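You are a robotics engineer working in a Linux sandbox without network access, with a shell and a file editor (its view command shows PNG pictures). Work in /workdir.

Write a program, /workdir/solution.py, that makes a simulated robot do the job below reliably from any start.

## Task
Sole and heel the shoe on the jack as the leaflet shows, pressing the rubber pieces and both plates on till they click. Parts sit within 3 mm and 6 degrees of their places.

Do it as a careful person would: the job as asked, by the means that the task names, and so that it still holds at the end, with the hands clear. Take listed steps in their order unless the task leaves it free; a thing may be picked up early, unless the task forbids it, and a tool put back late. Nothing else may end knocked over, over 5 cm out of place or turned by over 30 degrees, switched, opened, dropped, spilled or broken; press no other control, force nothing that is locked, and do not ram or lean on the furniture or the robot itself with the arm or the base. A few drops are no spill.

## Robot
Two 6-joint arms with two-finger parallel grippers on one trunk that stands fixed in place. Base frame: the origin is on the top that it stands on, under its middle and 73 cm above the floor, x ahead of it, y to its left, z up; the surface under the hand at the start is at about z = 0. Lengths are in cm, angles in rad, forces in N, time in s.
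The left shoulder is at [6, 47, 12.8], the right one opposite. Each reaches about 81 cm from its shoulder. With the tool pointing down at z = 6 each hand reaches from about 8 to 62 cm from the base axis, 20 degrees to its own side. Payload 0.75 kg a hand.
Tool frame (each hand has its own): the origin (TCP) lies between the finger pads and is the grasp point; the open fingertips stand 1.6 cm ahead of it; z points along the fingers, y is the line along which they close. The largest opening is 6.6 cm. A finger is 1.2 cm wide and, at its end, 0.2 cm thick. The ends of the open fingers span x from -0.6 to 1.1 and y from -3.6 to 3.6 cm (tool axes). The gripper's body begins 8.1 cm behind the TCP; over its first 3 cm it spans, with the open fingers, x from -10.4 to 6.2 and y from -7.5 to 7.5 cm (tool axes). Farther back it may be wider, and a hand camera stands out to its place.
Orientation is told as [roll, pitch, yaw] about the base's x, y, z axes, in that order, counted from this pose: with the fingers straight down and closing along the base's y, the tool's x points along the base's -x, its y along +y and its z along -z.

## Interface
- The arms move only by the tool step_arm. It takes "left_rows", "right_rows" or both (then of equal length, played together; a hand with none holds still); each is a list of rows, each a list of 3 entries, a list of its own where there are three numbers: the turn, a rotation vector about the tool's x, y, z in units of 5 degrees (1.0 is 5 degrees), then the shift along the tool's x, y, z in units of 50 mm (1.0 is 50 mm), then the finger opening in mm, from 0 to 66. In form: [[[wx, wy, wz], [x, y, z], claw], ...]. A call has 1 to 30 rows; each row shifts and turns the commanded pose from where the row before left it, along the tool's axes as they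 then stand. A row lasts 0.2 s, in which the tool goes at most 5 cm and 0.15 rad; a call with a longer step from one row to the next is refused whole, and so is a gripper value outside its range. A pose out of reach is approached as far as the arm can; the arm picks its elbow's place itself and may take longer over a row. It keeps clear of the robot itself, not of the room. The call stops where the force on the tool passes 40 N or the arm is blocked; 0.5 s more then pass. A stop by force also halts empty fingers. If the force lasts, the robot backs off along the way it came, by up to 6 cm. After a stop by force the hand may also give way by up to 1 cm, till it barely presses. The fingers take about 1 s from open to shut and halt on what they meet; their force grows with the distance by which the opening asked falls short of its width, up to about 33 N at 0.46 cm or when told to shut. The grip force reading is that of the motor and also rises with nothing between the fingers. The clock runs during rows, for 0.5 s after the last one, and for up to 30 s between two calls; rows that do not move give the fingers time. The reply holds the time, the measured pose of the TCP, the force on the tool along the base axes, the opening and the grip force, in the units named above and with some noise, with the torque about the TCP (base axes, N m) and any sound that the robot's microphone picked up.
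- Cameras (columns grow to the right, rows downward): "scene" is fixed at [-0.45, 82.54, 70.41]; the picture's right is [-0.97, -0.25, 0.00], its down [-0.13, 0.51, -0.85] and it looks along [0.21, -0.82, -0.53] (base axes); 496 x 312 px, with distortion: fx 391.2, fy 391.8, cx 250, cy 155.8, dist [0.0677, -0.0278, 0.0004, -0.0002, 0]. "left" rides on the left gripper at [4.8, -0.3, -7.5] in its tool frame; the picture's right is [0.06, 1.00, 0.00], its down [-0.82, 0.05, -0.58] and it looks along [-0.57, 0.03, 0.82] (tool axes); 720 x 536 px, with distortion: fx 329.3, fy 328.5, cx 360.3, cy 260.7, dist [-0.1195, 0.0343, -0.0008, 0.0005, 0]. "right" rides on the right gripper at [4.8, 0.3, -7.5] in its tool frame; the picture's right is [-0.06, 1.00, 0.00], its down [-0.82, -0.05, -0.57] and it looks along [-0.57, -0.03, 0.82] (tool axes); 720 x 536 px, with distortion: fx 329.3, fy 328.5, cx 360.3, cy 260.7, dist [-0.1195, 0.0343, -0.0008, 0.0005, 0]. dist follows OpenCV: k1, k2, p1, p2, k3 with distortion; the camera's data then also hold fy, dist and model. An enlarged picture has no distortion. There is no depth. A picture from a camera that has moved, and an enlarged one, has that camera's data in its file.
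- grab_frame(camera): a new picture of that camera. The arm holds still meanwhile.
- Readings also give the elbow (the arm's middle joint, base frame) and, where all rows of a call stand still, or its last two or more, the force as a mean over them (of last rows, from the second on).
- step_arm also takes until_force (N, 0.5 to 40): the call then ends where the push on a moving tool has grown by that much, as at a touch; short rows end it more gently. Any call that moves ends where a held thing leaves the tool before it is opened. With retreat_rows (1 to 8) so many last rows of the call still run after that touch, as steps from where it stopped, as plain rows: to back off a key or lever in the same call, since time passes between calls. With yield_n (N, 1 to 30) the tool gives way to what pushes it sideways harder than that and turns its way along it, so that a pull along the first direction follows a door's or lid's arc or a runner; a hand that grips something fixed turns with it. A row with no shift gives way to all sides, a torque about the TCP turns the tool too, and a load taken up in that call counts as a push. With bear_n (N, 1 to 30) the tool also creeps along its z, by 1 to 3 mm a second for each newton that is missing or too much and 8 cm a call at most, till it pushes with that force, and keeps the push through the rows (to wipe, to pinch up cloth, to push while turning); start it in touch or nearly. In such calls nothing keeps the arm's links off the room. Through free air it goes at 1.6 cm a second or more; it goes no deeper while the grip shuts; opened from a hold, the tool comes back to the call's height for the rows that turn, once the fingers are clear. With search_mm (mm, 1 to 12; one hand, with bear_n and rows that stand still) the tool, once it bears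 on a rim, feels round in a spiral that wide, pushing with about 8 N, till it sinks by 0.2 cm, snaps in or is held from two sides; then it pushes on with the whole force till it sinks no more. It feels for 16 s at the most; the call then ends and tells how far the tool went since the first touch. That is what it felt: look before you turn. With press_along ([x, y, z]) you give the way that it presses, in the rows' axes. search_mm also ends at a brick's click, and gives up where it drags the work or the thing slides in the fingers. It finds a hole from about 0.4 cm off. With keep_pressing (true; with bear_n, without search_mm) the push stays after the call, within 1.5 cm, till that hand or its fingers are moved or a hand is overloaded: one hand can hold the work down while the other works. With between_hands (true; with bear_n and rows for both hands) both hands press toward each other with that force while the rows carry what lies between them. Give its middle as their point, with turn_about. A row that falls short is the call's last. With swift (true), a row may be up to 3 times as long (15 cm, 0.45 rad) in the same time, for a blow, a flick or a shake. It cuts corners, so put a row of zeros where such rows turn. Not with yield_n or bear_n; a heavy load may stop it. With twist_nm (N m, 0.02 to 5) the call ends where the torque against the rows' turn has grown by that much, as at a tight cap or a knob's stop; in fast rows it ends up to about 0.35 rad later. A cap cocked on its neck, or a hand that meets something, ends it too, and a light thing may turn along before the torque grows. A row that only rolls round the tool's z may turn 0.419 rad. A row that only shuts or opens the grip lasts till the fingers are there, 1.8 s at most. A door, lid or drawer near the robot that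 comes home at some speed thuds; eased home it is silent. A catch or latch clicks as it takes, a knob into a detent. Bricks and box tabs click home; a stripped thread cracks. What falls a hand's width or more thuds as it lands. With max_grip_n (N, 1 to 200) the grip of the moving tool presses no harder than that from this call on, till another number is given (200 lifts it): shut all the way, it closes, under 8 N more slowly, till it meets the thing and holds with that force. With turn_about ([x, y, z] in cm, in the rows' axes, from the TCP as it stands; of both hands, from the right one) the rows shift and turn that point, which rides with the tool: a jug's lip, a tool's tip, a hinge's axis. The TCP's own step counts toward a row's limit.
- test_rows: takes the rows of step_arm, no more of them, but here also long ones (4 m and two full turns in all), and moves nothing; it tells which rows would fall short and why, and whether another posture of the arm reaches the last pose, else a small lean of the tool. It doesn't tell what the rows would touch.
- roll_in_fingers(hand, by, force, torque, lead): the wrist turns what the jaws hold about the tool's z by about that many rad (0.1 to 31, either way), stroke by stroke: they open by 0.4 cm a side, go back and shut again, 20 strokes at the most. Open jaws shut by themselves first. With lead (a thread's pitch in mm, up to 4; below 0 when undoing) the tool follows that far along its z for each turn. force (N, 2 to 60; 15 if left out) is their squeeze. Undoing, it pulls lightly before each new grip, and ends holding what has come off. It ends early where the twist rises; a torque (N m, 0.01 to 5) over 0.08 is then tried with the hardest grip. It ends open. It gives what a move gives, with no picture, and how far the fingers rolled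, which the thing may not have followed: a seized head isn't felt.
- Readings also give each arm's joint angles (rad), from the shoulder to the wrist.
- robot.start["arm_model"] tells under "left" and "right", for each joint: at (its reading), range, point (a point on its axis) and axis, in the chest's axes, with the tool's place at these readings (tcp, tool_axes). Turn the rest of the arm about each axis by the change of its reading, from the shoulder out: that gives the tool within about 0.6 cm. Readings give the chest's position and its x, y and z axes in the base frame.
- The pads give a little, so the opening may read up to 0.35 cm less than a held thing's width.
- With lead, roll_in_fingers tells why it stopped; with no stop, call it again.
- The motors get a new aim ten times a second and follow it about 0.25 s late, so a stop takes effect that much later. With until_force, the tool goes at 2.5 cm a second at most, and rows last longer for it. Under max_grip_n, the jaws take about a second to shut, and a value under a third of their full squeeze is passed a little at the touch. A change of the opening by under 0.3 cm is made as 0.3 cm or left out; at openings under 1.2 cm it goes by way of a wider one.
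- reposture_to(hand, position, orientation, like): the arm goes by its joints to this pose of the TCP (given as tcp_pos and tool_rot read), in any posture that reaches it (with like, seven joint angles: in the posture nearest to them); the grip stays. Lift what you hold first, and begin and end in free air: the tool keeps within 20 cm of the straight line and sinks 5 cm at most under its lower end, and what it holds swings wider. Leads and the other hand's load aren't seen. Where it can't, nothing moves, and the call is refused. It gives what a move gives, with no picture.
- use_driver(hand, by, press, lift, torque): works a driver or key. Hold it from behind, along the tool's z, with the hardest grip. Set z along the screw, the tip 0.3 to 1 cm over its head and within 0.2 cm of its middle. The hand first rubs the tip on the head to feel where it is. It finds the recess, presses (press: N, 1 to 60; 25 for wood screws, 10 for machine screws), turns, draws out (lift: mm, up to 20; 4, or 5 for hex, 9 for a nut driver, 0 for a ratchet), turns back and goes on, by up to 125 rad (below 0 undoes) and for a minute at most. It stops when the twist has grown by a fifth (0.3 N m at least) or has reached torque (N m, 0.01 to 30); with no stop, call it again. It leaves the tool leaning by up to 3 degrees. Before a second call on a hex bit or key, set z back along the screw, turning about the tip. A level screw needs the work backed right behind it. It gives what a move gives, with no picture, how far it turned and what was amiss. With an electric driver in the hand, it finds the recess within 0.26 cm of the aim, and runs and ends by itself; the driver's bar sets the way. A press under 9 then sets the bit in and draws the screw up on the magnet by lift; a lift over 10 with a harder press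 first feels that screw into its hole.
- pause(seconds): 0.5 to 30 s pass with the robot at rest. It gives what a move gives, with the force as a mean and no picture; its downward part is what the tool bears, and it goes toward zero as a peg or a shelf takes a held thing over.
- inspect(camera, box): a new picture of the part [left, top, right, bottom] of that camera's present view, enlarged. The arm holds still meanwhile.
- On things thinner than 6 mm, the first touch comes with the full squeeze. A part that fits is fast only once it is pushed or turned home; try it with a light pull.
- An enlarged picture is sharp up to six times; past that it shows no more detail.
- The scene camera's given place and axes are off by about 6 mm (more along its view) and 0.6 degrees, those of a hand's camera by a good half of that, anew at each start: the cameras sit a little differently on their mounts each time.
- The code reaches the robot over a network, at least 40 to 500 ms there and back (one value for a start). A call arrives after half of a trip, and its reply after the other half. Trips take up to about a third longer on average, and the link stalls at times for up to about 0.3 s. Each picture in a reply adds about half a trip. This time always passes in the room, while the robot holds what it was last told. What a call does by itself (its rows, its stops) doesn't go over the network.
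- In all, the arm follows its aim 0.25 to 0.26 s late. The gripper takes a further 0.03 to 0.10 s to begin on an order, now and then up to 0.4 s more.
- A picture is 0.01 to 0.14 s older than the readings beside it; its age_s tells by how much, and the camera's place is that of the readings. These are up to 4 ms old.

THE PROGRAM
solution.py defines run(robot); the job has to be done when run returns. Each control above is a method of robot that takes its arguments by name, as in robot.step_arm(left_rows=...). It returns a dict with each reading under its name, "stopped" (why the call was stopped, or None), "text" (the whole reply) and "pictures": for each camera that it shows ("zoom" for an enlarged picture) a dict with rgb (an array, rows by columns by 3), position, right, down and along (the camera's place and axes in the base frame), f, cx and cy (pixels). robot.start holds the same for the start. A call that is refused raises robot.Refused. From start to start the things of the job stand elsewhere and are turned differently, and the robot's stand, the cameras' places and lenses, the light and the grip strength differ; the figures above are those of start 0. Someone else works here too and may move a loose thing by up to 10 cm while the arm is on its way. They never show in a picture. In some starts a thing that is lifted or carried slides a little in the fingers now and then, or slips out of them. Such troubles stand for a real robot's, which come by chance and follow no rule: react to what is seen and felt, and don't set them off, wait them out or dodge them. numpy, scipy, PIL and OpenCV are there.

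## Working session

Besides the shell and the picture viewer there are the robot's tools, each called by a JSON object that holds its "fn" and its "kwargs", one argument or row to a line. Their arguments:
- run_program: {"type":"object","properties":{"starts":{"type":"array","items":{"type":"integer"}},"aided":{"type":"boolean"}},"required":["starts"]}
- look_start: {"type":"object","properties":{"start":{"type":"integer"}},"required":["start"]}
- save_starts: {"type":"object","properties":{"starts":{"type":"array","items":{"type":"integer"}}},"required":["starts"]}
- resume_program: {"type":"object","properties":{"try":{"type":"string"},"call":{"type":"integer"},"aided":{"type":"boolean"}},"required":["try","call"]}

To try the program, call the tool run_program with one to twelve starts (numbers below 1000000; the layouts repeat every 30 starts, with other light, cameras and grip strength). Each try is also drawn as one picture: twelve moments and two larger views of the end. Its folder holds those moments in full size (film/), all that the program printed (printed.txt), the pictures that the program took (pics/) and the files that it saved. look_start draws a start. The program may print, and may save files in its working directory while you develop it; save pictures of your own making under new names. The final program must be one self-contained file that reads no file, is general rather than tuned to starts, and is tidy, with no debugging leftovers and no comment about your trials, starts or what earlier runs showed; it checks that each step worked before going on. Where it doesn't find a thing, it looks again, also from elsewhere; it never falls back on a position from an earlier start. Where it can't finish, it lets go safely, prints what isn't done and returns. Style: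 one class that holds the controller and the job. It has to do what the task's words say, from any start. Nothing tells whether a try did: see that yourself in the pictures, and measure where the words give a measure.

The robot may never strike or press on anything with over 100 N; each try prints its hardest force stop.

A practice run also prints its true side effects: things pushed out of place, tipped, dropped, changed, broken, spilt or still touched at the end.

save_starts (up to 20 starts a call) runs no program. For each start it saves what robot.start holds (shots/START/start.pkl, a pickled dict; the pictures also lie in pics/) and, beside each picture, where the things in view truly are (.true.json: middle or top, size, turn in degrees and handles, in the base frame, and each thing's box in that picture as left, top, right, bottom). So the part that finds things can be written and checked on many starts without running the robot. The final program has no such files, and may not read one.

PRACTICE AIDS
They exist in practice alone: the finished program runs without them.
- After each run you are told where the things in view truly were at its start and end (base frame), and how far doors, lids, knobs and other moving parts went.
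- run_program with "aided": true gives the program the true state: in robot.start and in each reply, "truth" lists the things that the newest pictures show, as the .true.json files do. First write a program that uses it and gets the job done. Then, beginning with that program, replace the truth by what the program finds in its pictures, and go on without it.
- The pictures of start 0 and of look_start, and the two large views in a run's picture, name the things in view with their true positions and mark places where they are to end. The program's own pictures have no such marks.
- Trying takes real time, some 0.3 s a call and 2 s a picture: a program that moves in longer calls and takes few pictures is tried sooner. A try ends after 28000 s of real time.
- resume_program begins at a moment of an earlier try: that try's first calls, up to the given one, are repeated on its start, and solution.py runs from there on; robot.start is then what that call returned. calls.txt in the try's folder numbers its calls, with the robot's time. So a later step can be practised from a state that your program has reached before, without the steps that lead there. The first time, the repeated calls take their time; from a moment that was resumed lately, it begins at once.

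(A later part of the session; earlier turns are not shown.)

```bash
cd /workdir && cat src/d_control.py
```

```text
# ---------------------------------------------------------------------------- the robot at work

ERROR_SPREAD = np.r_[[0.035] * 6, [0.005] * 3, [0.08] * 3, [0.1] * 3]
SIGHTING_SPREAD = np.r_[[0.001] * 3, [0.025] * 3]
SWAY = 0.008
DETOUR = 1.2
ASIDES = np.array(list(itertools.product(np.linspace(-0.4, 0.4, 21), repeat=2)))
TABLE = block(np.eye(4), (-60, -120, -50), (120, 120, 0))
SPOTS = [(18, 18), (40, 14), (42, 40), (22, 44), (26, -20), (26, -42),
         (30, 28), (40, -2), (13, 2), (13, -16), (36, -30), (32, 54), (10, 30), (48, 26)]


class Halt(Exception):
    """A move or a step could not be made."""


class Cobbler:
    def __init__(self, robot):
        self.robot = robot
        self.arms = [self.new_arm("left", -1), self.new_arm("right", 1)]
        self.left, self.right = self.arms
        self.shoe = shift(25, 0, SEAT_HEIGHT)
        self.layers = [Record(part=SHOE, pose=SHOE.seat)]
        self.furniture = {"shoe": [block(np.eye(4), (15, -22, 0), (35, 25, 17))],
                          "leaflet": [block(np.eye(4), (46, -60, 0), (75, 12, 27))], "boards": [], "posts": []}
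        self.things = [Record(part=part, holds=holds_of(part, part.grips, part.bite), pose=None, last=None,
                              view=None, support=0.0, deeper=part.deeper, done=False) for part in LEAFLET_ORDER]
        self.sightings, self.hints, self.screens = [], [], []
        self.clicked, self.searches = False, 0
        self.note(robot.start)

    def new_arm(self, name, side):
        """All that is known of an arm; mount is the camera's pose on its tool."""
        lens = self.robot.start["pictures"][name]
        return Record(name=name, side=side, lens=lens, mount=inv(tcp_of(self.robot.start, name) @ TIPS) @ camera_of(lens),
                      errors=np.zeros(15), aim=None, sense=np.ones(6), trim=np.zeros((2, 6)), caution=0.1,
                      opening=OPEN, held=None, table=None)

    # ------------------------------------------------------------------------ where the arms are

    def note(self, reply):
        for arm in self.arms:
            arm.q = np.delete(reply[arm.name + "_joint angles"], 2)
            arm.read = tcp_of(reply, arm.name)
            arm.gap = reply[arm.name + "_opening"]
            arm.force = np.array(reply[arm.name + "_wrist_force"])
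        return self.listen(reply)

    def listen(self, reply):
        """A catch snaps as it takes and pops as it lets go."""
        for sound in re.findall("snap|click|pop", " ".join(re.findall("heard:.*", reply["text"]))):
            self.clicked = sound != "pop"
        return reply

    @staticmethod
    def corrected(side, q, errors, read=None):
        """The tool's pose with the errors of joints, hand and foot put right."""
        tcp = forward(side, q + errors[:6])
        if read is not None:
            tcp = tcp @ inv(forward(side, q)) @ read
        return shift(*errors[12:]) @ tcp @ TIPS @ shift(*errors[9:12]) @ turn(*errors[6:9])

    def tool(self, arm):
        return self.corrected(arm.side, arm.q, arm.errors, arm.read)

    def joints_for(self, arm, tool):
        errors = arm.errors
        tcp = shift(*-errors[12:]) @ tool @ inv(TIPS @ shift(*errors[9:12]) @ turn(*errors[6:9]))
        return inverse(arm.side, tcp) - errors[:6]

    def calibrate(self):
        """Find the arms' errors and the shoe's place from all sightings of the shoe."""
        def misses(values):
            shoe = shift(*values[30:33]) @ turn(z=values[33])
            errors = dict(zip((-1, 1), values[:30].reshape(2, 15)))
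            return np.concatenate([
                twist_between(self.corrected(s.side, s.q, errors[s.side], s.read) @ s.shoe, shoe, shoe[:3, 3])
                for s in self.sightings])

        trust = block_diag(*(inv(sighting.doubt) for sighting in self.sightings))
        values = np.r_[self.left.errors, self.right.errors, self.shoe[:3, 3], turn_of(self.shoe)[2]]
        usual = np.r_[np.zeros(30), values[30:32], SEAT_HEIGHT, values[33]]
        prior = np.diag(1 / np.r_[ERROR_SPREAD, ERROR_SPREAD, 10, 10, 0.15, 1] ** 2)
        for _ in range(2):
            miss = misses(values)
            rows = np.array([(misses(values + 1e-3 * step) - miss) / 1e-3 for step in np.eye(34)]).T
            values += np.linalg.solve(rows.T @ trust @ rows + prior, prior @ (usual - values) - rows.T @ trust @ miss)
        self.shoe = shift(*values[30:33]) @ turn(z=values[33])
        self.left.errors, self.right.errors = values[:30].reshape(2, 15)
        self.say("calibrate", np.abs(misses(values).reshape(-1, 6)).max(axis=0))

    # ------------------------------------------------------------------------ keeping clear

    def blocks(self, arm, but=None):
        """Everything that this arm must keep off, but for one thing."""
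        other = self.other(arm)
        upper, fore, tcp = links(other.side, other.q + other.errors[:6])
        found = [TABLE, block(upper, (-4, -5, 0), (7, 5, 33)), block(fore, (-4, -5, 0), (4, 5, 33)),
                 block(tcp, (-12, -8, -23), (7, 8, 2))]
        return found + self.standing(but)

    def standing(self, but=None):
        """What stands and lies on the table."""
        found = [block(np.eye(4), (-20, -5.5, 0), (5.5, 5.5, 80))]
        for side in (-1, 1):
            foot = shift(*shoulder(side)[:2])
            found += [block(foot, (-20, -9.5, 0), (9.5, 9.5, 2)), block(foot, (-6, -6, 0), (6, 6, 16))]
        for more in self.furniture.values():
            found += more
        for thing in self.things:
            if thing.pose is not None and thing is not but:
                found += blocks_of(thing.part, thing.pose)
        return found

    def other(self, arm):
        return self.left if arm is self.right else self.right

    def clearance(self, arm, q, blocks, opening=None, held=None, slack=0.0):
        """The least distance between the arm, with what it holds, and these blocks or itself.

        The fingers and the held part may come nearer than the rest by slack.
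        """
        upper, fore, _ = links(arm.side, q + arm.errors[:6])
        points = [BODY_BALLS[:, :3], both_fingers(FINGER_POINTS, arm.gap if opening is None else opening)]
        if held is not None:
            points.append(carry(held.pose, held.part.rim[::6]))
        points = carry(self.corrected(arm.side, q, arm.errors), np.vstack(points))
        room = gaps(blocks + [block(upper, (-2.5, -3.5, 0), (2.5, 3.5, 30))], points)
        room = np.minimum(room, tower_gaps(arm.side, points)) + slack
        room[:len(BODY_BALLS)] -= BODY_BALLS[:, 3] + slack
        limbs = gaps(blocks, np.vstack([carry(upper, ARM_BALLS[0]), carry(fore, ARM_BALLS[1])])) - ARM_RADIUS
        return min(room.min(), limbs.min(), guard_gap(arm.side, q) - arm.caution)

    def way_out(self, arm, q, blocks):
        """Nothing where the hand can rise freely from these joint angles, else a point beside them where it can."""
        tool = self.corrected(arm.side, q, arm.errors)

        def room(x, y):
            moves = [shift(x * k, y * k, 0.5) for k in (0.5, 1)] + [shift(x, y, z) for z in (4, 8, 12)]
            way = np.clip(self.joints_for(arm, moves @ tool), LOWEST, HIGHEST)
            return min([2.0] + [self.clearance(arm, via, blocks, held=arm.held) for via in way]) - 0.05 * np.hypot(x, y)

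        if tool[2, 3] > SEAT_HEIGHT - 3 or room(0, 0) > 0.5:
            return []
        asides = [(reach * np.cos(way), reach * np.sin(way)) for reach in (0, 4, 8) for way in np.arange(8) * np.pi / 4]
        return [self.joints_for(arm, shift(*max(asides, key=lambda aside: room(*aside)), 0.5) @ tool)]

    def route(self, arm, goal):
        """A short way to these joint angles, over raised points where need be."""
        blocks = self.blocks(arm)
        places = [self.corrected(arm.side, q, arm.errors)[:3, 3] for q in (arm.q, goal)]
        rooms = [self.clearance(arm, q, blocks, held=arm.held) for q in (arm.q, goal)]

        def raised(q, height):
            tool = self.corrected(arm.side, q, arm.errors)
            inward = unit((shoulder(arm.side) - tool[:3, 3]) * [1, 1, 0]) * (norm(tool[:3, 3] - shoulder(arm.side)) > 45)
            via = self.joints_for(arm, shift(*0.3 * max(height - 4, 0) * inward + [0, 0, height]) @ tool)
            via[[3, 5]] = np.where(np.abs(via - q) > 2, q, via)[[3, 5]]
            return np.clip(via, LOWEST, HIGHEST)

        def length(way):
            return sum(norm((b - a) * [40, 40, 25, 15, 20, 15]) for a, b in zip(way, way[1:]))

        @functools.cache
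        def shortfall(start, end):
            """How much room is lacking on one leg; the need for it grows with the distance from both ends."""
            worst = 0.0
            for q in np.linspace(start, end, int(length(np.array([start, end])) / 2.5) + 2)[1:]:
                place = self.corrected(arm.side, q, arm.errors)[:3, 3]
                need = min([2.5] + [room - 0.3 + 0.2 * norm(place - tip) for room, tip in zip(rooms, places)])
                worst = max(worst, need - self.clearance(arm, q, blocks, held=arm.held))
                if worst >= least:
                    break
            return worst

        def climbs(q):
            foot = [q] + self.way_out(arm, q, blocks)
            return [[q]] + [foot + [raised(foot[-1], height)] for height in (3, 7, 13, 20, 27)]

        def overhead(waist, roll):
            return np.r_[waist, -0.45, 1.45, 0, 1.7, roll]

        middle = (arm.q + goal) / 2
        crossings = [[], [overhead(middle[0], middle[5])]]
        crossings += [[overhead(waist, arm.q[5]), overhead(waist, goal[5])] for waist in (middle[0], middle[0] / 2, 0)]
        ways = [up + over + down[::-1] for up, down, over in itertools.product(climbs(arm.q), climbs(goal), crossings)]
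        best, least = None, 2.0
        for way in sorted(ways, key=length):
            legs = list(zip(map(tuple, way), map(tuple, way[1:])))
            if all(shortfall(*leg) < least for leg in legs):
                best, least = way, max(shortfall(*leg) for leg in legs)
            if least == 0:
                break
        self.say("      route", len(best or []), "%.2f" % least)
        if best is None:
            raise Halt(f"the {arm.name} arm has no free way")
        return best[1:]

    # ------------------------------------------------------------------------ moving

    def send(self, arm, rows, **options):
        """Play rows of (step, opening); false if they are stopped, after which the command is unknown."""
        rows = [[(turn_of(step) / np.radians(5)).tolist(), (step[:3, 3] / 5).tolist(), float(10 * opening)]
                for step, opening in rows]
        for first in range(0, len(rows), 30):
            try:
                reply = self.note(self.robot.step_arm(**{arm.name + "_rows": rows[first:first + 30]}, **options))
                stopped = reply["stopped"] or "out of reach" in reply["text"]
                arm.caution += 0.4 * ("robot's body" in reply["text"])
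            except self.robot.Refused as refusal:
                stopped = str(refusal)
            if stopped:
                arm.aim = None
            if arm.held is not None and ("left the tool" in str(stopped) or arm.gap < max(arm.held.gap - 0.8, 0.1)):
                raise Halt(f"the {self.lose(arm).part.name} has slipped out")
            if stopped:
                return False
        return True

    def lose(self, arm):
        """The held thing is out of the fingers, somewhere under where it was."""
        held, arm.held = arm.held, None
        held.thing.last = self.tool(arm) @ held.pose
        return held.thing

    def follow(self, arm, path, pace=4.0, sway=0.0, rest=0, learn=True):
        """Go through joint angles, with each joint commanded as far ahead as its friction needs.

        A slight sway about the tool's axis carries small moves through the dead band of the arm's own
        control. What a joint still trails by is learnt for the next move, unless the hand may be in touch.
        """
        known = arm.aim is not None
        q, aim, poses = arm.q, arm.aim if known else arm.q, []
        for goal in path:
            arm.sense = np.where(np.abs(goal - q) > [0.0008, 0.002, 0.002, 0.0008, 0.0008, 0.0008], np.sign(goal - q), arm.sense)
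            q, start = goal, aim
            aim = goal + lead(arm.side, goal, arm.sense) + np.where(arm.sense > 0, *arm.trim)
            for count in itertools.count(max(1, int(np.abs(aim - start).max() / 0.3))):
                leg = [forward(arm.side, between) for between in np.linspace(start, aim, count + 1)]
                steps = [inv(a) @ b for a, b in zip(leg, leg[1:])]
                if all(norm(step[:3, 3]) <= pace and norm(turn_of(step)) <= 0.125 for step in steps):
                    break
            poses += leg[1:] if poses else leg
        poses += poses[-1:] * rest
        for k in range(1, len(poses) - 1):
            poses[k] = poses[k] @ turn(z=sway * (-1) ** (len(poses) - k + 1))
        arm.aim = aim if known else None
        if not self.send(arm, [(inv(a) @ b, arm.opening) for a, b in zip(poses, poses[1:])]):
            return False
        if known and learn:
            branch = np.array([arm.sense > 0, arm.sense < 0]) | [True, False, False, True, True, True]
            arm.trim = np.clip(arm.trim + 0.7 * branch * (q - arm.q), -0.015, 0.015)
        return True

    def take_command(self, arm):
        """Give the arm a known command where it stands, in free air."""
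        aim = arm.q + lead(arm.side, arm.q, arm.sense)
        tcp = forward(arm.side, aim)
        try:
            self.note(self.robot.reposture_to(
                hand=arm.name, position=tcp[:3, 3].tolist(), like=np.insert(aim, 2, 0.0).tolist(),
                orientation=Rotation.from_matrix((tcp @ DOWN)[:3, :3]).as_euler("xyz").tolist()))
            arm.aim, arm.trim = aim, np.zeros((2, 6))
        except self.robot.Refused:
            arm.aim = None

    def travel(self, arm, goal):
        if arm.aim is None:
            self.take_command(arm)
        if not self.follow(arm, self.route(arm, goal), rest=1):
            raise Halt(f"the {arm.name} arm was stopped on its way")

    def park(self, arm):
        rest = np.r_[0.0, -0.45, 1.6, 0.0, 1.85, arm.q[5]]
        if np.abs(rest - arm.q).max() > 0.15:
            self.travel(arm, rest)

    def glide(self, arm, goal, pace=1.0, **options):
        """Move the tool along a straight line."""
        start = self.tool(arm)
        way = twist_between(start, goal, start[:3, 3])
        offset = arm.q - self.joints_for(arm, start)
        count = int(norm(way[3:]) / 1.5 + norm(way[:3]) / 0.15) + 1
        path = [self.joints_for(arm, twisted(start, way * (k + 1) / count, start[:3, 3])) + offset for k in range(count)]
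        if np.abs(np.diff([arm.q] + path, axis=0)).max() > 0.8:
            raise Halt(f"the {arm.name} wrist is at its limit")
        return self.follow(arm, path, pace, **options)

    def settle(self, arm, goal, pivot, tolerance, tries=8):
        """Correct the tool in small steps until its miss about pivot is within tolerance (a twist)."""
        for attempt in range(tries + 1):
            miss = twist_between(self.tool(arm), goal, pivot) / tolerance
            self.say("      settle", miss * tolerance, arm.sense)
            if np.abs(miss).max() < 1 or attempt == tries:
                return np.abs(miss).max()
            here = self.corrected(arm.side, arm.q, arm.errors)
            rows = np.array([twist_between(here, self.corrected(arm.side, arm.q + 1e-3 * step, arm.errors), pivot)
                             for step in np.eye(6)]).T * 1e3 / np.array(tolerance)[:, None]
            rows, wanted = np.vstack([rows, np.diag([90, 90, 40, 25, 25, 15])]), np.r_[miss, np.zeros(6)]
            for kept in ([1, 2], [1], []):
                # The shoulder and the elbow have much play, so they are reversed only where nothing else helps.
                onward = np.isin(np.arange(6), kept) * arm.sense
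                step = lsq_linear(rows, wanted, (np.where(onward > 0, 0, -1), np.where(onward < 0, 0, 1))).x
                if np.abs(miss - rows[:6] @ step).max() < 0.8:
                    break
            if not self.follow(arm, [arm.q + step], sway=SWAY, rest=2):
                raise Halt(f"the {arm.name} hand met something")

    def lower(self, arm, goal, insist=False):
        """Go gently down to a pose, or as far as the way is free; gives how far short the tool stays."""
        trim = arm.trim
        for _ in range(1 + insist):
            before = self.tool(arm)[2, 3] - goal[2, 3]
            self.glide(arm, goal, max(0.3, before / 6), sway=SWAY, rest=1, learn=False)
            short = self.tool(arm)[2, 3] - goal[2, 3]
            self.say("      lower", twist_between(self.tool(arm), goal, goal[:3, 3]), arm.force)
            if not 0.1 < short < 0.35:
                break
            arm.trim = trim + [[0, 0.003, 0, 0, 0, 0], [0] * 6]
        arm.trim = trim
        return short

    def give(self, arm):
        """How far the command must lie under what the hand touches for it to press with 10 N."""
        return 0.1 + 0.4 * (norm((self.tool(arm)[:3, 3] - shoulder(arm.side))[:2]) / 50) ** 2

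    def feel(self, arm, tool):
        """Lower the hand till it lightly touches what is at about this pose; gives how much higher that is."""
        depth = 0.2 + 0.6 * self.give(arm)
        return self.lower(arm, shift(z=-depth) @ tool) - depth

    def relax(self, arm):
        """Command the hand to where it is, so that it no longer pushes."""
        self.follow(arm, [arm.q], learn=False)

    def grip(self, arm, opening, **options):
        arm.opening = float(np.clip(opening, 0, OPEN))
        if abs(arm.opening - arm.gap) > 0.1 or options:
            self.send(arm, [(np.eye(4), arm.opening)], **options)

    # ------------------------------------------------------------------------ looking

    def photo(self, arm, around=None, bare=False):
        """A picture by the hand's camera, enlarged to some points if they are given."""
        height, width = arm.lens["rgb"].shape[:2]
        box = [0, 0, width, height]
        if around is not None:
            local = carry(inv(self.tool(arm) @ arm.mount), around)
            ray = np.clip(local[:, :2] / np.maximum(local[:, 2:], 0.5), -1.3, 1.3)
            square = np.square(ray).sum(axis=1, keepdims=True)
            ray *= 1 + arm.lens["dist"][0] * square + arm.lens["dist"][1] * square**2
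            place = np.clip(ray * arm.lens["f"] + [arm.lens["cx"], arm.lens["cy"]], 0, box[2:])
            half = np.array(box[2:]) / 2 * np.clip(((np.ptp(place, axis=0) + 40) / box[2:]).max(), 0.25, 1.0)
            middle = np.clip((place.min(axis=0) + place.max(axis=0)) / 2, half, box[2:] - half)
            box = [int(round(value)) for value in np.r_[middle - half, middle + half]]
        picture = self.listen(self.robot.inspect(camera=arm.name, box=box))["pictures"]["zoom"]
        tool = self.tool(arm)
        view = Record(arm=arm, q=arm.q, read=arm.read, tool=tool, pose=tool @ arm.mount, f=picture["f"],
                      centre=np.array([picture["cx"], picture["cy"]]), faint=2.0, table=arm.table,
                      shade=0.2 if around is None else 1.0,
                      image=cv2.GaussianBlur(picture["rgb"].astype(np.float32), (0, 0), 0.7),
                      hidden=np.zeros(picture["rgb"].shape[:2], np.uint8))
        if not bare:
            self.hide_fingers(view)
        return view

    def imagine(self, arm, tool):
        """What the camera would have in sight with the tool at this pose."""
        view = Record(arm=arm, tool=tool, pose=tool @ arm.mount, f=0.9 * arm.lens["f"],
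                      centre=np.array([arm.lens["cx"], arm.lens["cy"]]),
                      hidden=np.zeros(arm.lens["rgb"].shape[:2], np.uint8))
        self.hide_fingers(view)
        if arm.held is not None:
            hide_part(view, arm.held.part, tool @ arm.held.pose)
        return view

    @staticmethod
    def hide_fingers(view):
        for hull in both_fingers(FINGER_HULL, view.arm.gap).reshape(2, -1, 3):
            corners = project(view, carry(view.tool, hull)).astype(np.float32)
            hide(view, cv2.convexHull(corners)[:, 0], 3 + view.f / 120)
        height, width = view.hidden.shape
        cv2.rectangle(view.hidden, (0, 0), (width - 1, height - 1), 255, 8)

    def vantage(self, arm, target, distance, headings=None, aslant=0.0):
        """Joint angles from which the camera sees a point, nearly from above and without much travel."""
        blocks = self.blocks(arm)
        ray = arm.mount[:3, :3] @ unit(np.array([0, -0.35, 1]))
        options = []
        for yaw in np.arange(12) * np.pi / 6 if headings is None else headings:
            for pitch, roll in itertools.product(np.arange(-0.75, 0.8, 0.25), (0, -0.3, 0.3, -0.6, 0.6)):
                tool = turn(z=yaw) @ turn(y=pitch) @ turn(x=roll) @ DOWN
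                sight = tool[:3, :3] @ ray
                tool[:3, 3] = target - distance * sight - tool[:3, :3] @ arm.mount[:3, 3]
                q = self.joints_for(arm, tool)
                if in_range(q, 0.05):
                    options.append((3 * (np.arccos(-sight[2]) - aslant) ** 2 + 0.08 * norm(q - arm.q), q, sight))
        for _, q, sight in sorted(options, key=lambda option: option[0]):
            line = target - np.outer(np.arange(4, distance, 1.5), sight)
            if self.clearance(arm, q, blocks) > 2.0 and gaps(blocks, line).min() > 0.5:
                return q
        return None

    def mount_camera(self, arm):
        """Measure how the camera sits on the hand, by the fingers in its picture."""
        view = self.photo(arm, bare=True)
        fingers = find_fingers(view, view.tool, arm.gap)
        if fingers.support > 0.6:
            arm.mount = inv(fingers.pose) @ view.pose
            view.pose = view.tool @ arm.mount
        self.hide_fingers(view)
        return view, fingers.support > 0.6

    def seek_shoe(self, view, half, yaws):
        """Search a picture for the bare shoe, and calibrate the arms with it; false if it is not there."""
        guesses = [pose for height in (0, -1.5, 1.5)
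                   for pose in sweep(view, SHOE, [shift(z=height) @ self.shoe @ SHOE.seat], half, yaws, 2)]
        spread = [0.06] * 3 + [2.0] * 3
        fits = [fit(view, SHOE, guess, spread, 1.2) for guess in guesses]
        best = fit(view, SHOE, max(fits, key=lambda result: result.support * result.seen).pose, spread, 0.5)
        if best.support < 0.6 or best.seen < 0.4:
            return False
        shoe = best.pose @ inv(SHOE.seat)
        doubt = inv(best.information / 4 + np.diag([100, 100, 100, 0.1, 0.1, 0.1])) + np.diag(SIGHTING_SPREAD**2)
        self.sightings.append(Record(side=view.arm.side, q=view.q, read=view.read, shoe=inv(view.tool) @ shoe, doubt=doubt))
        if len(self.sightings) == 1:
            self.shoe = upright(shoe)
        self.calibrate()
        return True

    def find_shoe(self):
        for arm in self.arms:
            self.grip(arm, OPEN)
            self.park(arm)
        for arm, y in ((self.right, 0), (self.left, 6), (self.right, -10), (self.left, 15)):
            q = self.vantage(arm, np.array([25.0, y, 17.5]), 28, (0, np.pi), 0.2)
            if q is not None:
                self.travel(arm, q)
                view, _ = self.mount_camera(arm)
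                self.shoe = shift(25, y, SEAT_HEIGHT)
                if self.seek_shoe(view, (14, 18), np.arange(0, 2 * np.pi, np.pi / 40)):
                    return
                self.park(arm)
        raise Halt("the shoe was not found")

    def learn_arms(self):
        """Let each arm look at the shoe from all round."""
        for arm in self.arms[::-1]:
            self.park(self.other(arm))
            mounted, before = False, len(self.sightings)
            for k in (0, 1, 2, 3, 0.5, 2.5):
                if k % 1 and len(self.sightings) >= before + 3:
                    break
                self.furniture["shoe"] = self.shoe_blocks()
                target = carry(self.shoe, (-5 * np.cos(k * np.pi / 2), 0, 1.5))
                heading = turn_of(self.shoe)[2] + k * np.pi / 2
                q = self.vantage(arm, target, 21, (heading - 0.2, heading, heading + 0.2))
                if q is None:
                    continue
                self.travel(arm, q)
                view, mounted = (self.photo(arm), True) if mounted else self.mount_camera(arm)
                if mounted:
                    self.seek_shoe(view, (4, 4), np.arange(-0.16, 0.17, 0.04))
            if len(self.sightings) < before + 2:
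                raise Halt(f"the {arm.name} hand could not see the shoe")
        self.furniture["shoe"] = self.shoe_blocks()

    def shoe_blocks(self):
        found = [block(self.shoe, (-12.6, -4.7, -SEAT_HEIGHT), (12.6, 4.7, 1.5 - SEAT_HEIGHT)),
                 block(self.shoe, (-11, -3, -SEAT_HEIGHT), (11, 3, -3))] + blocks_of(SHOE, self.shoe @ SHOE.seat, 7.5)
        for pins, top in ((HEEL_PINS, HEEL_PIN_TOP), (TOE_PINS, TOE_PIN_TOP)):
            found.append(block(self.shoe, (*np.min(pins, axis=0) - PIN_RADIUS, 0), (*np.max(pins, axis=0) + PIN_RADIUS, top)))
        return found
```

```bash
cd /workdir && sed -n 1,400p src/e_job2.py
```

```text
    def forget(self, thing):
        """A thing is not, or no longer, where it was thought to be."""
        self.hints = [hint for hint in self.hints if hint.part.name != thing.part.name
                      or norm(hint.pose[:2, 3] - thing.pose[:2, 3]) > 2.5]
        thing.last, thing.pose, thing.view = thing.pose, None, None

    def look_at(self, target, distance, aslant=0.0):
        """Bring the camera of whichever hand gets there to look at a point; gives that arm, or None."""
        for arm in self.arms if target[1] > 0 else self.arms[::-1]:
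            if self.go_look(arm, target, distance, None, aslant):
                return arm
        return None

    def seek_on_shoe(self, thing):
        """Look whether a thing that was lost over the shoe lies on it."""
        part, seat = thing.part, self.shoe @ self.seat_of(thing.part)
        arm = self.look_at(seat[:3, 3], 14 + part.size, 0.25)
        if arm is not None:
            view = self.photo(arm, carry(seat, part.rim + 5 * unit(part.rim * [1, 1, 0])))
            guesses = [(seat, 1.5), (shift(z=1.0) @ seat, 5.0), (shift(*thing.last[:2, 3] - seat[:2, 3], 2.2) @ seat, 5.0)]
            best = max((recognise(view, part, guess, half) for guess, half in guesses), key=lambda result: result.merit)
            self.say("on shoe", view.n, "merit %.2f colour %.2f" % (best.merit, best.colour), (inv(seat) @ best.pose)[:3, 3])
            # The bare shoe has the outsole's shape and colour, but it shows the shank.
            shank = judge(view, SHANK, self.shoe @ SHANK.seat, [0.01] * 3 + [0.2] * 3, 0.3)
            bare = part is OUTSOLE and shank.colour > 0.3 and under(part, best.pose, [shank.pose[:3, 3]])[0]
            if best.merit > 0.55 and best.colour > 0.3 and best.pose[2, 3] > seat[2, 3] - 2 and not bare:
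                absorb(thing, view, best)

    def seek(self, thing):
        """Look for a thing until there is a hint of it: about where it last was, all over, and under the outsole."""
        if thing.pose is not None:
            return
        spots = [tuple(inv(frame)[:2, 3]) for frame, _ in self.furniture["boards"]] + SPOTS[6:] + SPOTS[:6]
        if thing.last is not None:
            x, y, z = thing.last[:3, 3]
            if z > SEAT_HEIGHT - 2 and gaps(self.furniture["shoe"], np.array([[x, y, SEAT_HEIGHT]]))[0] < 4:
                self.seek_on_shoe(thing)
                x, y, _ = carry(self.shoe, carry(inv(self.shoe), (x, y, 0)) * [1, 0, 0])
                near = [carry(shift(x, y) @ turn(z=turn_of(self.shoe)[2]), (0, side, 0))[:2] for side in (12, -11)]
            else:
                near = [(x, y)]
            spots = near + sorted(spots, key=lambda spot: norm(np.subtract(spot, (x, y))))
        for spot in spots:
            if thing.pose is not None:
                return
            self.survey([np.add(spot, [(0, 0), (3, -4), (-2, 4)][self.searches])])
        if thing.pose is None:
            self.searches += 1
            outsole = self.things[LEAFLET_ORDER.index(OUTSOLE)]
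            if self.searches == 1 and outsole.pose is not None and not outsole.done:
                self.move(outsole, True)
            raise Halt(f"the {thing.part.name} was not found")

    def examine(self, arm, thing, half):
        """Measure a loose thing from where the hand is; false if it is not seen there."""
        part = thing.part
        around = carry(thing.pose, part.rim + half * unit(part.rim * [1, 1, 0]))
        view = self.photo(arm, around) if thing.pose[2, 3] > SEAT_HEIGHT - 3 else self.table_view(arm, around)
        result = recognise(view, part, thing.pose, half)
        self.say("examine", view.n, part.name, "merit %.2f sup %.2f seen %.2f" % (result.merit, result.support, result.seen), result.pose[:3, 3], "slant %.1f" % np.degrees(slant(result.pose)))
        if result.merit > 0.45:
            absorb(thing, view, result)
            thing.support = result.support
        return result.merit > 0.45

    # ------------------------------------------------------------------------ planning how to hold a thing

    def seat_of(self, part):
        """A part's place in the shoe frame; one with pegs follows the layer that has the holes for them."""
        if not part.pegs:
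            return part.seat
        base, _ = footing(self.layers, part)
        return base.pose @ inv(base.part.seat) @ part.seat

    def above_ground(self, points):
        return gaps([TABLE] + self.furniture["boards"], points).min()

    def efforts(self, holds, pose, among, costs=0.0, blocks=None, inertia=0.0, every=False):
        """What each hold of a part at this pose costs each arm on top of some costs; infinite where it cannot be had.

        Only the holds marked in among are looked at. Given blocks, the room for the hand counts too:
        for every hold, or just until the cheapest is known. inertia is the cost of moving the joints there.
        """
        tools = pose @ holds.tool
        costs = np.where(among & (tools[:, 2, 2] < -0.55), costs, np.full((2, 1), np.inf))
        for arm, row in zip(self.arms, costs):
            left = np.isfinite(row)
            if left.any():
                q, above = (self.joints_for(arm, shift(z=height) @ tools[left]) for height in (0, 3))
                possible = in_range(q, 0.08) & in_range(above, 0.06)
                row[left] += np.where(possible, strain(above) + inertia * norm(above - arm.q, axis=1), np.inf)
        least = np.inf
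        for side, k in sorted(np.argwhere(np.isfinite(costs)), key=lambda at: costs[tuple(at)]) if blocks else ():
            if costs[side, k] > least and not every:
                break
            arm, opening = self.arms[side], min(holds.width[k] + 1.0, OPEN)
            sunk = max(-self.above_ground(fingertips(tools[k], opening)), 0)
            way = [pose @ holds.gate[k] @ shift(z=-4), shift(z=0.45 + sunk) @ tools[k]]
            way += [shift(z=0.45 + sunk) @ pose @ holds.gate[k]] * bool((holds.gate[k] != holds.tool[k]).any())
            room = min(self.clearance(arm, self.joints_for(arm, tool), blocks, opening, slack=0.8) for tool in way)
            costs[side, k] += 2 * max(1.2 - room, 0) + sunk if room > 0.85 else np.inf
            least = min(least, costs[side, k])
        return costs

    def waysides(self, thing, blocks):
        """Places to put a thing down: its pose when let go, its pose at rest, and whether it is dragged there.

        A thing that lies on its side or face is let go at such a slant that it falls the right way up.
        """
        part = thing.part
        body = np.vstack([part.rim[::4], part.inner])
        hindrance = min(gaps(blocks, carry(shift(z=0.6) @ thing.pose, body)).min(), 0.0)
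        for distance, way in itertools.product((2.5, 5), np.arange(8) * np.pi / 4):
            pose = shift(distance * np.cos(way), distance * np.sin(way)) @ thing.pose
            if part is OUTSOLE and gaps(blocks, carry(shift(z=0.6) @ pose, body)).min() >= hindrance:
                yield pose, pose, True
        slants = [np.eye(4)]
        if min(slant(thing.pose @ twin) for twin in part.twins) > 1.1:
            slants = [turn(*sign * np.array(axis)) for axis in ((0.95, 0), (1.3, 0), (0, 1.3)) for sign in (1, -1)]
        lowered = [shift(z=-carry(lie, np.vstack([part.rim, part.feet]))[:, 2].min()) @ lie
                   for lie in [part.topples @ part.lies[0]] + [lean @ part.lies[0] for lean in slants]]
        others = [entry for entry in blocks if entry is not TABLE]
        for x, y, yaw in itertools.product(range(13, 48, 4), range(-40, 41, 4), np.arange(12) * np.pi / 6):
            place = shift(x, y) @ turn(z=yaw)
            points = carry(place @ lowered[0], body)
            if points[:, 0].min() > 7 and gaps(others, points).min() > 1.2 + 2 * (len(slants) > 1):
                for lie, twin in itertools.product(lowered[1:], part.twins[:2]):
                    yield place @ lie @ twin, place @ lowered[0], False

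    def plan(self, thing, aside=False):
        """The best arm and hold to bring a thing to its seat, or else to a place on the way; None if there is none.

        With aside, the thing is only to be got out of the way.
        """
        part, holds = thing.part, thing.holds
        others = self.standing(thing)
        blocks = [TABLE] + others
        start = self.efforts(holds, thing.pose, holds.up @ thing.pose[2, :3] > 0.55, holds.cost, blocks, 0.04, True)
        if np.isinf(start).all():
            return None
        seats = [self.seat_of(part) @ twin for twin in part.twins]
        ends = np.array([self.efforts(holds, self.shoe @ seat, holds.firm & (holds.up @ seat[2, :3] > 0.9),
                                      blocks=blocks, every=True) for seat in seats])

        def choice(costs, **more):
            side, k = np.unravel_index(costs.argmin(), costs.shape)
            return Record(arm=self.arms[side], tool=holds.tool[k], gate=holds.gate[k], width=holds.width[k],
                          up=holds.up[k], cost=costs.min(), **more)

        best = min((choice(start + end, seat=seat) for seat, end in zip(seats, ends)), key=lambda plan: plan.cost)
        best.cost = np.inf if aside else best.cost
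        onward = holds.cost + ends.min(axis=0)

        def by_way_of(release, rest, dragged, blocks=None):
            first = self.efforts(holds, release, holds.firm | dragged, start, blocks)
            second = self.efforts(holds, rest, holds.up @ rest[2, :3] > 0.55, onward, blocks).min()
            cramped = 0.1 * max(9 - gaps(others, rest[None, :3, 3] + [0, 0, 12])[0], 0)
            return choice(0.5 * first + second + DETOUR + cramped + 0.005 * norm(rest[:3, 3] - thing.pose[:3, 3]),
                          seat=None, goal=release, dragged=dragged)

        if best.cost > DETOUR + 0.3:
            ways = [way for way in self.waysides(thing, blocks) if not aside or norm(way[1][:3, 3] - thing.pose[:3, 3]) > 12]
            for least, k in sorted((by_way_of(*way).cost, k) for k, way in enumerate(ways))[:150]:
                if least > best.cost - 0.1:
                    break
                best = min(best, by_way_of(*ways[k], blocks), key=lambda plan: plan.cost)
        return best if np.isfinite(best.cost) else None

    # ------------------------------------------------------------------------ taking a thing

    def approach(self, thing, aside):
        """Hover over a thing and measure it from two sides; gives the plan to take it, or None."""
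        plan = self.plan(thing, aside)
        if plan is None:
            arm = self.look_at(thing.pose[:3, 3], 14 + thing.part.size, 0.3)
            if arm is not None and self.examine(arm, thing, 2.5):
                plan = self.plan(thing, aside)
            elif aside or all(other.part is not OUTSOLE for other in self.neighbours(thing)):
                self.forget(thing)
                raise Halt(f"the {thing.part.name} is not where it was")
        for _ in range(3):
            if plan is None:
                break
            arm, before = plan.arm, thing.pose @ plan.tool
            self.say("plan", thing.part.name, arm.name, "cost %.2f" % plan.cost, "tilt %.0f" % np.degrees(np.arccos(-(plan.up @ plan.tool[:3, 2]))), plan.tool[:3, 3], "w %.2f" % plan.width, "" if plan.seat is not None else ("via", plan.goal[:3, 3], plan.dragged))
            self.park(self.other(arm))
            arm.opening = OPEN
            blocks, seen = self.blocks(arm), 0
            for side in (2.2, -2.2):
                for share, back in ((1, 5), (1, 8), (0, 5), (0, 8)):
                    q = self.joints_for(arm, before @ shift(0, side * share, -back))
                    if in_range(q) and self.clearance(arm, q, blocks, OPEN) > 1.0:
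                        self.travel(arm, q)
                        seen += self.examine(arm, thing, 1.0 if seen else 2.5)
                        break
            if not seen:
                self.forget(thing)
                raise Halt(f"the {thing.part.name} is not where it was")
            plan = self.plan(thing, aside)
            if plan is not None and plan.arm is arm and norm(turn_of(inv(before) @ thing.pose @ plan.tool)) < 0.6:
                break
        return plan

    def neighbours(self, thing):
        """The loose things that lie on or against this one, the nearest first."""
        rim = carry(thing.pose, thing.part.rim[::3])
        shares = [(under(other.part, other.pose, rim, 1.0).mean(), other) for other in self.things
                  if other is not thing and other.pose is not None and not other.done]
        return [other for share, other in sorted(shares, key=lambda entry: -entry[0]) if share > 0.1]

    def look_again(self, arm, thing):
        """Measure a thing once more from close over it."""
        before = thing.pose
        if not self.examine(arm, thing, 1.0) or departure(thing.part, thing.pose, before) > 1.5:
            raise Halt(f"the {thing.part.name} has moved")
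        thing.pose = min((thing.pose @ twin for twin in thing.part.twins), key=lambda pose: norm(pose - before))

    def feel_face(self, thing, plan):
        """Touch a plate with the shut fingertips, since pictures tell the height of shiny things poorly."""
        arm, opening = plan.arm, plan.arm.opening
        face = thing.pose @ shift(*(thing.part.thick - thing.part.bite) * plan.up) @ plan.tool
        arm.opening = 0.0
        self.settle(arm, shift(z=0.7) @ face, face[:3, 3], [0.03] * 3 + [0.1, 0.1, 0.2], 3)
        self.grip(arm, 0.0)
        height = thing.pose[2, 3] + self.feel(arm, face)
        self.glide(arm, shift(z=1.1) @ face)
        self.grip(arm, opening)
        self.look_again(arm, thing)
        self.say("felt", "%.3f" % (height - thing.pose[2, 3]))
        thing.pose = as_felt(thing.view, thing.pose, height - thing.pose[2, 3])

    def straddle(self, thing, plan):
        """Bring the open fingers down on both sides of a thing: well past its edge, or else onto the ground."""
        arm, part = plan.arm, thing.part
        ground = self.above_ground(fingertips(thing.pose @ plan.tool, arm.opening))
        grounded = ground < part.bite + 0.35
        if part.shiny and part.press and plan.seat is not None and not grounded:
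            self.feel_face(thing, plan)
        tool, gate = thing.pose @ plan.tool, thing.pose @ plan.gate
        pivot, up = gate[:3, 3], thing.pose[:3, :3] @ plan.up
        self.settle(arm, shift(*(part.thick + 0.4) * up) @ gate, pivot, [0.015] * 3 + [0.08, 0.08, 0.3])
        if part.gates:
            if self.lower(arm, gate, True) > part.thick - part.bite:
                raise Halt(f"the fingers came down on the {part.name}")
            self.glide(arm, tool, 0.6, rest=1, learn=False)
            self.settle(arm, tool, pivot, [0.04] * 3 + [0.25, 0.25, 0.15], 3)
        if grounded:
            deep = shift(z=-0.15 - 0.4 * self.give(arm) - max(ground, 0)) @ tool
        else:
            deep = tool @ shift(z=thing.deeper if plan.seat is not None else 0.55)
        if self.lower(arm, deep, not grounded) < -0.12:
            self.settle(arm, deep, pivot, [0.03] * 3 + [0.15, 0.15, 0.08], 2)
        self.say("at part", "ground %.2f" % ground, twist_between(self.tool(arm), tool, pivot), arm.force)
        if self.tool(arm)[2, 3] > deep[2, 3] + 0.12:
            self.relax(arm)
        if grounded and part.press:
            thing.pose = as_felt(thing.view, thing.pose, self.tool(arm)[2, 3] - tool[2, 3] + part.bite)

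    def pick(self, thing, plan):
        arm, part = plan.arm, thing.part
        arm.opening = min(plan.width + 1.0, OPEN)
        self.travel(arm, self.joints_for(arm, thing.pose @ shift(*(part.thick + 1.0) * plan.up) @ plan.gate))
        self.look_again(arm, thing)
        self.straddle(thing, plan)
        tool, thing.view = self.tool(arm), None
        self.grip(arm, 0.0, max_grip_n=part.squeeze)
        self.say("gripped", arm.gap, plan.width, twist_between(self.tool(arm), tool, tool[:3, 3]), arm.force)
        if not max(plan.width * (1 - 0.25 * part.soft) - 0.6, 0.1) < arm.gap < plan.width + 0.35:
            raise Halt(f"the fingers missed the {part.name}")
        # The closing fingers centre the part and set its sides along their pads.
        pinch = inv(tool) @ thing.pose @ plan.tool
        pinch = shift(pinch[0, 3], 0, pinch[2, 3]) @ turn(y=turn_of(pinch)[1])
        arm.held = Record(thing=thing, part=part, pose=pinch @ inv(plan.tool), width=plan.width, gap=arm.gap,
                          origin=thing.pose, taken=self.tool(arm), gauge=None)
        self.forget(thing)
        lift = 1.0 if plan.seat is None and plan.dragged else 3.3
        rim = carry(thing.last, part.rim)
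        nearest = tower_gaps(arm.side, rim).argmin()
        away = unit((rim[nearest] - shoulder(arm.side)) * [1, 1, 0]) * np.clip(1.5 - tower_gaps(arm.side, rim)[nearest], 0, lift)
        self.glide(arm, shift(*lift * unit(thing.last[:3, :3] @ plan.up + [0, 0, 1]) + away) @ self.tool(arm))

    def nudges(self, thing):
        """Ways to turn a thing, or to draw it along the ground, under the fingertips so that it can be taken."""
        part, holds = thing.part, thing.holds
        others = self.standing(thing)
        blocks = [TABLE] + others
        pose = min((thing.pose @ flip for flip in half_turns(part.thick, 0)), key=slant)
        touches = touches_at((0, 0, part.thick), np.arange(-0.8, 0.81, 0.2), part.rim)
        first = self.efforts(touches, pose, True, touches.cost, blocks, every=True)
        body = np.vstack([part.rim[::3] + [0, 0, part.thick], part.inner])
        hindrance = min(gaps(others, carry(pose, body)).min(), 0.2)
        slides = [(0, 0)]
        if self.above_ground(carry(pose, part.rim)) < 0.6:
            slides += [(far * np.cos(way), far * np.sin(way)) for far in (4, 8, 12) for way in np.arange(8) * np.pi / 4]
        for (x, y), angle in itertools.product(slides, (0, -0.45, 0.45, -0.8, 0.8, -1.2, 1.2)):
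            twist = np.r_[0, 0, angle, x, y, 0]
            moves = [twisted(np.eye(4), share * twist, pose[:3, 3]) for share in (1, 0.7, 0.35)]
            if not twist.any() or min(gaps(others, carry(move @ pose, body)).min() for move in moves) < hindrance:
                continue
            full, partly = (self.efforts(holds, move @ thing.pose, holds.up @ thing.pose[2, :3] > 0.55, holds.cost, blocks).min()
                            for move in moves[:2])
            tools = pose @ touches.tool
            turning = np.abs([self.joints_for(arm, moves[0] @ tools) - self.joints_for(arm, tools) for arm in self.arms])
            costs = np.where(turning.max(axis=2) < 2.0, first + full + 0.3 * min(partly, 6), np.inf)
            for move in moves[::2]:
                costs = costs + self.efforts(touches, move @ pose, np.isfinite(costs), touches.cost, blocks, every=True)
            side, k = np.unravel_index(costs.argmin(), costs.shape)
            if np.isfinite(costs.min()):
                yield Record(cost=costs.min() + 0.3 * abs(angle) + 0.05 * np.hypot(x, y), twist=twist, arm=self.arms[side],
                             tool=inv(thing.pose) @ pose @ touches.tool[k], opening=touches.width[k] + 1.0)

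    def nudge(self, thing):
        """Shift a thing that cannot be taken as it lies; gives the arm that did it."""
        stroke = min(self.nudges(thing), key=lambda way: way.cost, default=None)
        if stroke is None:
            raise Halt(f"there is no hold on the {thing.part.name}")
        arm = stroke.arm
        self.say("nudge", arm.name, stroke.twist, "cost %.2f opening %.1f" % (stroke.cost, stroke.opening), stroke.tool[:3, 2])
        self.park(self.other(arm))
        arm.opening = OPEN
        self.travel(arm, self.joints_for(arm, shift(z=2.0) @ thing.pose @ stroke.tool))
        self.look_again(arm, thing)
        tool, middle = thing.pose @ stroke.tool, thing.pose[:3, 3]
        self.grip(arm, stroke.opening)
        self.settle(arm, shift(z=0.7) @ tool, middle, [0.02] * 3 + [0.15, 0.15, 0.3], 4)
        pressed = shift(z=self.feel(arm, tool) - 1.2 * self.give(arm)) @ tool
        self.follow(arm, [self.joints_for(arm, twisted(pressed, share * stroke.twist, middle))
                          for share in np.linspace(0, 1, 12)], 0.5, rest=1, learn=False)
        self.say("   nudged", twist_between(tool, self.tool(arm), middle), arm.force)
        thing.pose, thing.view = twisted(thing.pose, stroke.twist, middle), None
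        self.glide(arm, shift(z=3) @ self.tool(arm), learn=False)
        return arm

    def put_down(self, arm, tool, dragged=False):
        """Set the held thing on the table, with the tool at this pose."""
        if dragged:
            self.glide(arm, shift(z=1.0) @ tool)
        else:
            self.travel(arm, self.joints_for(arm, shift(z=2.5) @ tool))
        self.lower(arm, shift(z=0.1) @ tool)

    def let_go(self, arm):
        opening = arm.held.width + 0.55
        thing = self.lose(arm)
        thing.pose = thing.last
        self.grip(arm, opening, max_grip_n=200)
        self.glide(arm, shift(z=1.5) @ self.tool(arm), 1.5)
        arm.opening = OPEN
        self.glide(arm, shift(z=2.5) @ self.tool(arm), 2.0)

    # ------------------------------------------------------------------------ setting it on the shoe

    def check_hold(self, view):
        """Measure how the held part sits in the fingers, where it may have slid or drooped."""
        arm, held = view.arm, view.arm.held
        own = Record(**{**vars(view), "pose": arm.mount})
        shape = squeezed(held.part, min((arm.gap + 0.09) / held.width, 1.0)) if held.part.soft else held.part
        depth, enough, margin = (0.04, 0.78, 0.07) if held.gauge is None else (0.004, 0.62, 0.15)
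        best = judge(own, shape, held.pose, [0.008, 0.08, 0.03, 0.15, 0.03, depth], 0.15)
        if best.support < enough:
            spread, step = [0.02, 0.06, 0.05, 0.3, 0.05, 0.15], 0.6 / max(held.part.size, 3)
            moves = [turn(y=droop) for droop in np.arange(-0.75, 0.76, min(step, 0.1))]
            moves += [shift(x, 0, z) @ turn(y=droop) for x, z, droop in itertools.product(
                np.arange(-1.2, 1.3, 0.3), (0, 0.3, 0.6), (-step, 0, step))]
            fits = [judge(own, shape, move @ held.pose, spread, 0.25) for move in moves]
            other = max(fits, key=lambda result: result.support * min(result.seen, 0.15))
            other = polish(own, shape, other, spread) if other.merit > 0 else other
            if other.support > best.support + margin:
                best, held.gauge = other, None
        self.say("hold", view.n, "sup %.2f seen %.2f" % (best.support, best.seen), twist_between(held.pose, best.pose, np.zeros(3)), held.gauge)
        if best.support < 0.45:
            raise Halt(f"the {held.part.name} cannot be made out in the fingers")
        held.pose = best.pose

    def check_shoe(self, view, part, leeway):
        """Measure the shoe by the layer that a part is to rest on; false if too little of that is seen.

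        The layer has play on the pins, so where those are in sight they tell how it lies on them.
        """
        base, model = footing(self.layers, part)
        gauged = view.arm.held is not None and view.arm.held.gauge is not None
        spread = [0.002, 0.002, 0.05 * leeway, leeway, leeway, 0.003 if gauged else leeway]
        result = fit(view, model, upright(self.shoe) @ base.pose, spread, 0.1 + 0.6 * leeway)
        self.say("shoe", view.n, "sup %.2f seen %.2f" % (result.support, result.seen), twist_between(self.shoe @ base.pose, result.pose, carry(self.shoe, part.seat[:3, 3])))
        if result.support < 0.55 or result.seen < 0.15:
            return False
        shoe = result.pose @ inv(base.pose)
        if base.part is not SHOE and not part.pegs:
            middle = part.places.mean(axis=0)
            guess = shift(*carry(shoe, middle) - carry(self.shoe, middle)) @ self.shoe
            pins = fit(view, pins_for(part), guess, [0.0005] * 3 + [0.05, 0.05, 0.005], 0.15)
            self.say("   pins", "sup %.2f seen %.2f" % (pins.support, pins.seen), twist_between(shoe, pins.pose, carry(shoe, middle)))
            if pins.support > 0.6 and pins.seen > 0.7:
                shoe, base.pose = pins.pose, inv(pins.pose) @ result.pose
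        self.shoe = shoe
        return True

    def photo_of_seat(self, arm, seat):
        """A picture of the held part and its seat, by which the hold is measured."""
        part = arm.held.part
```

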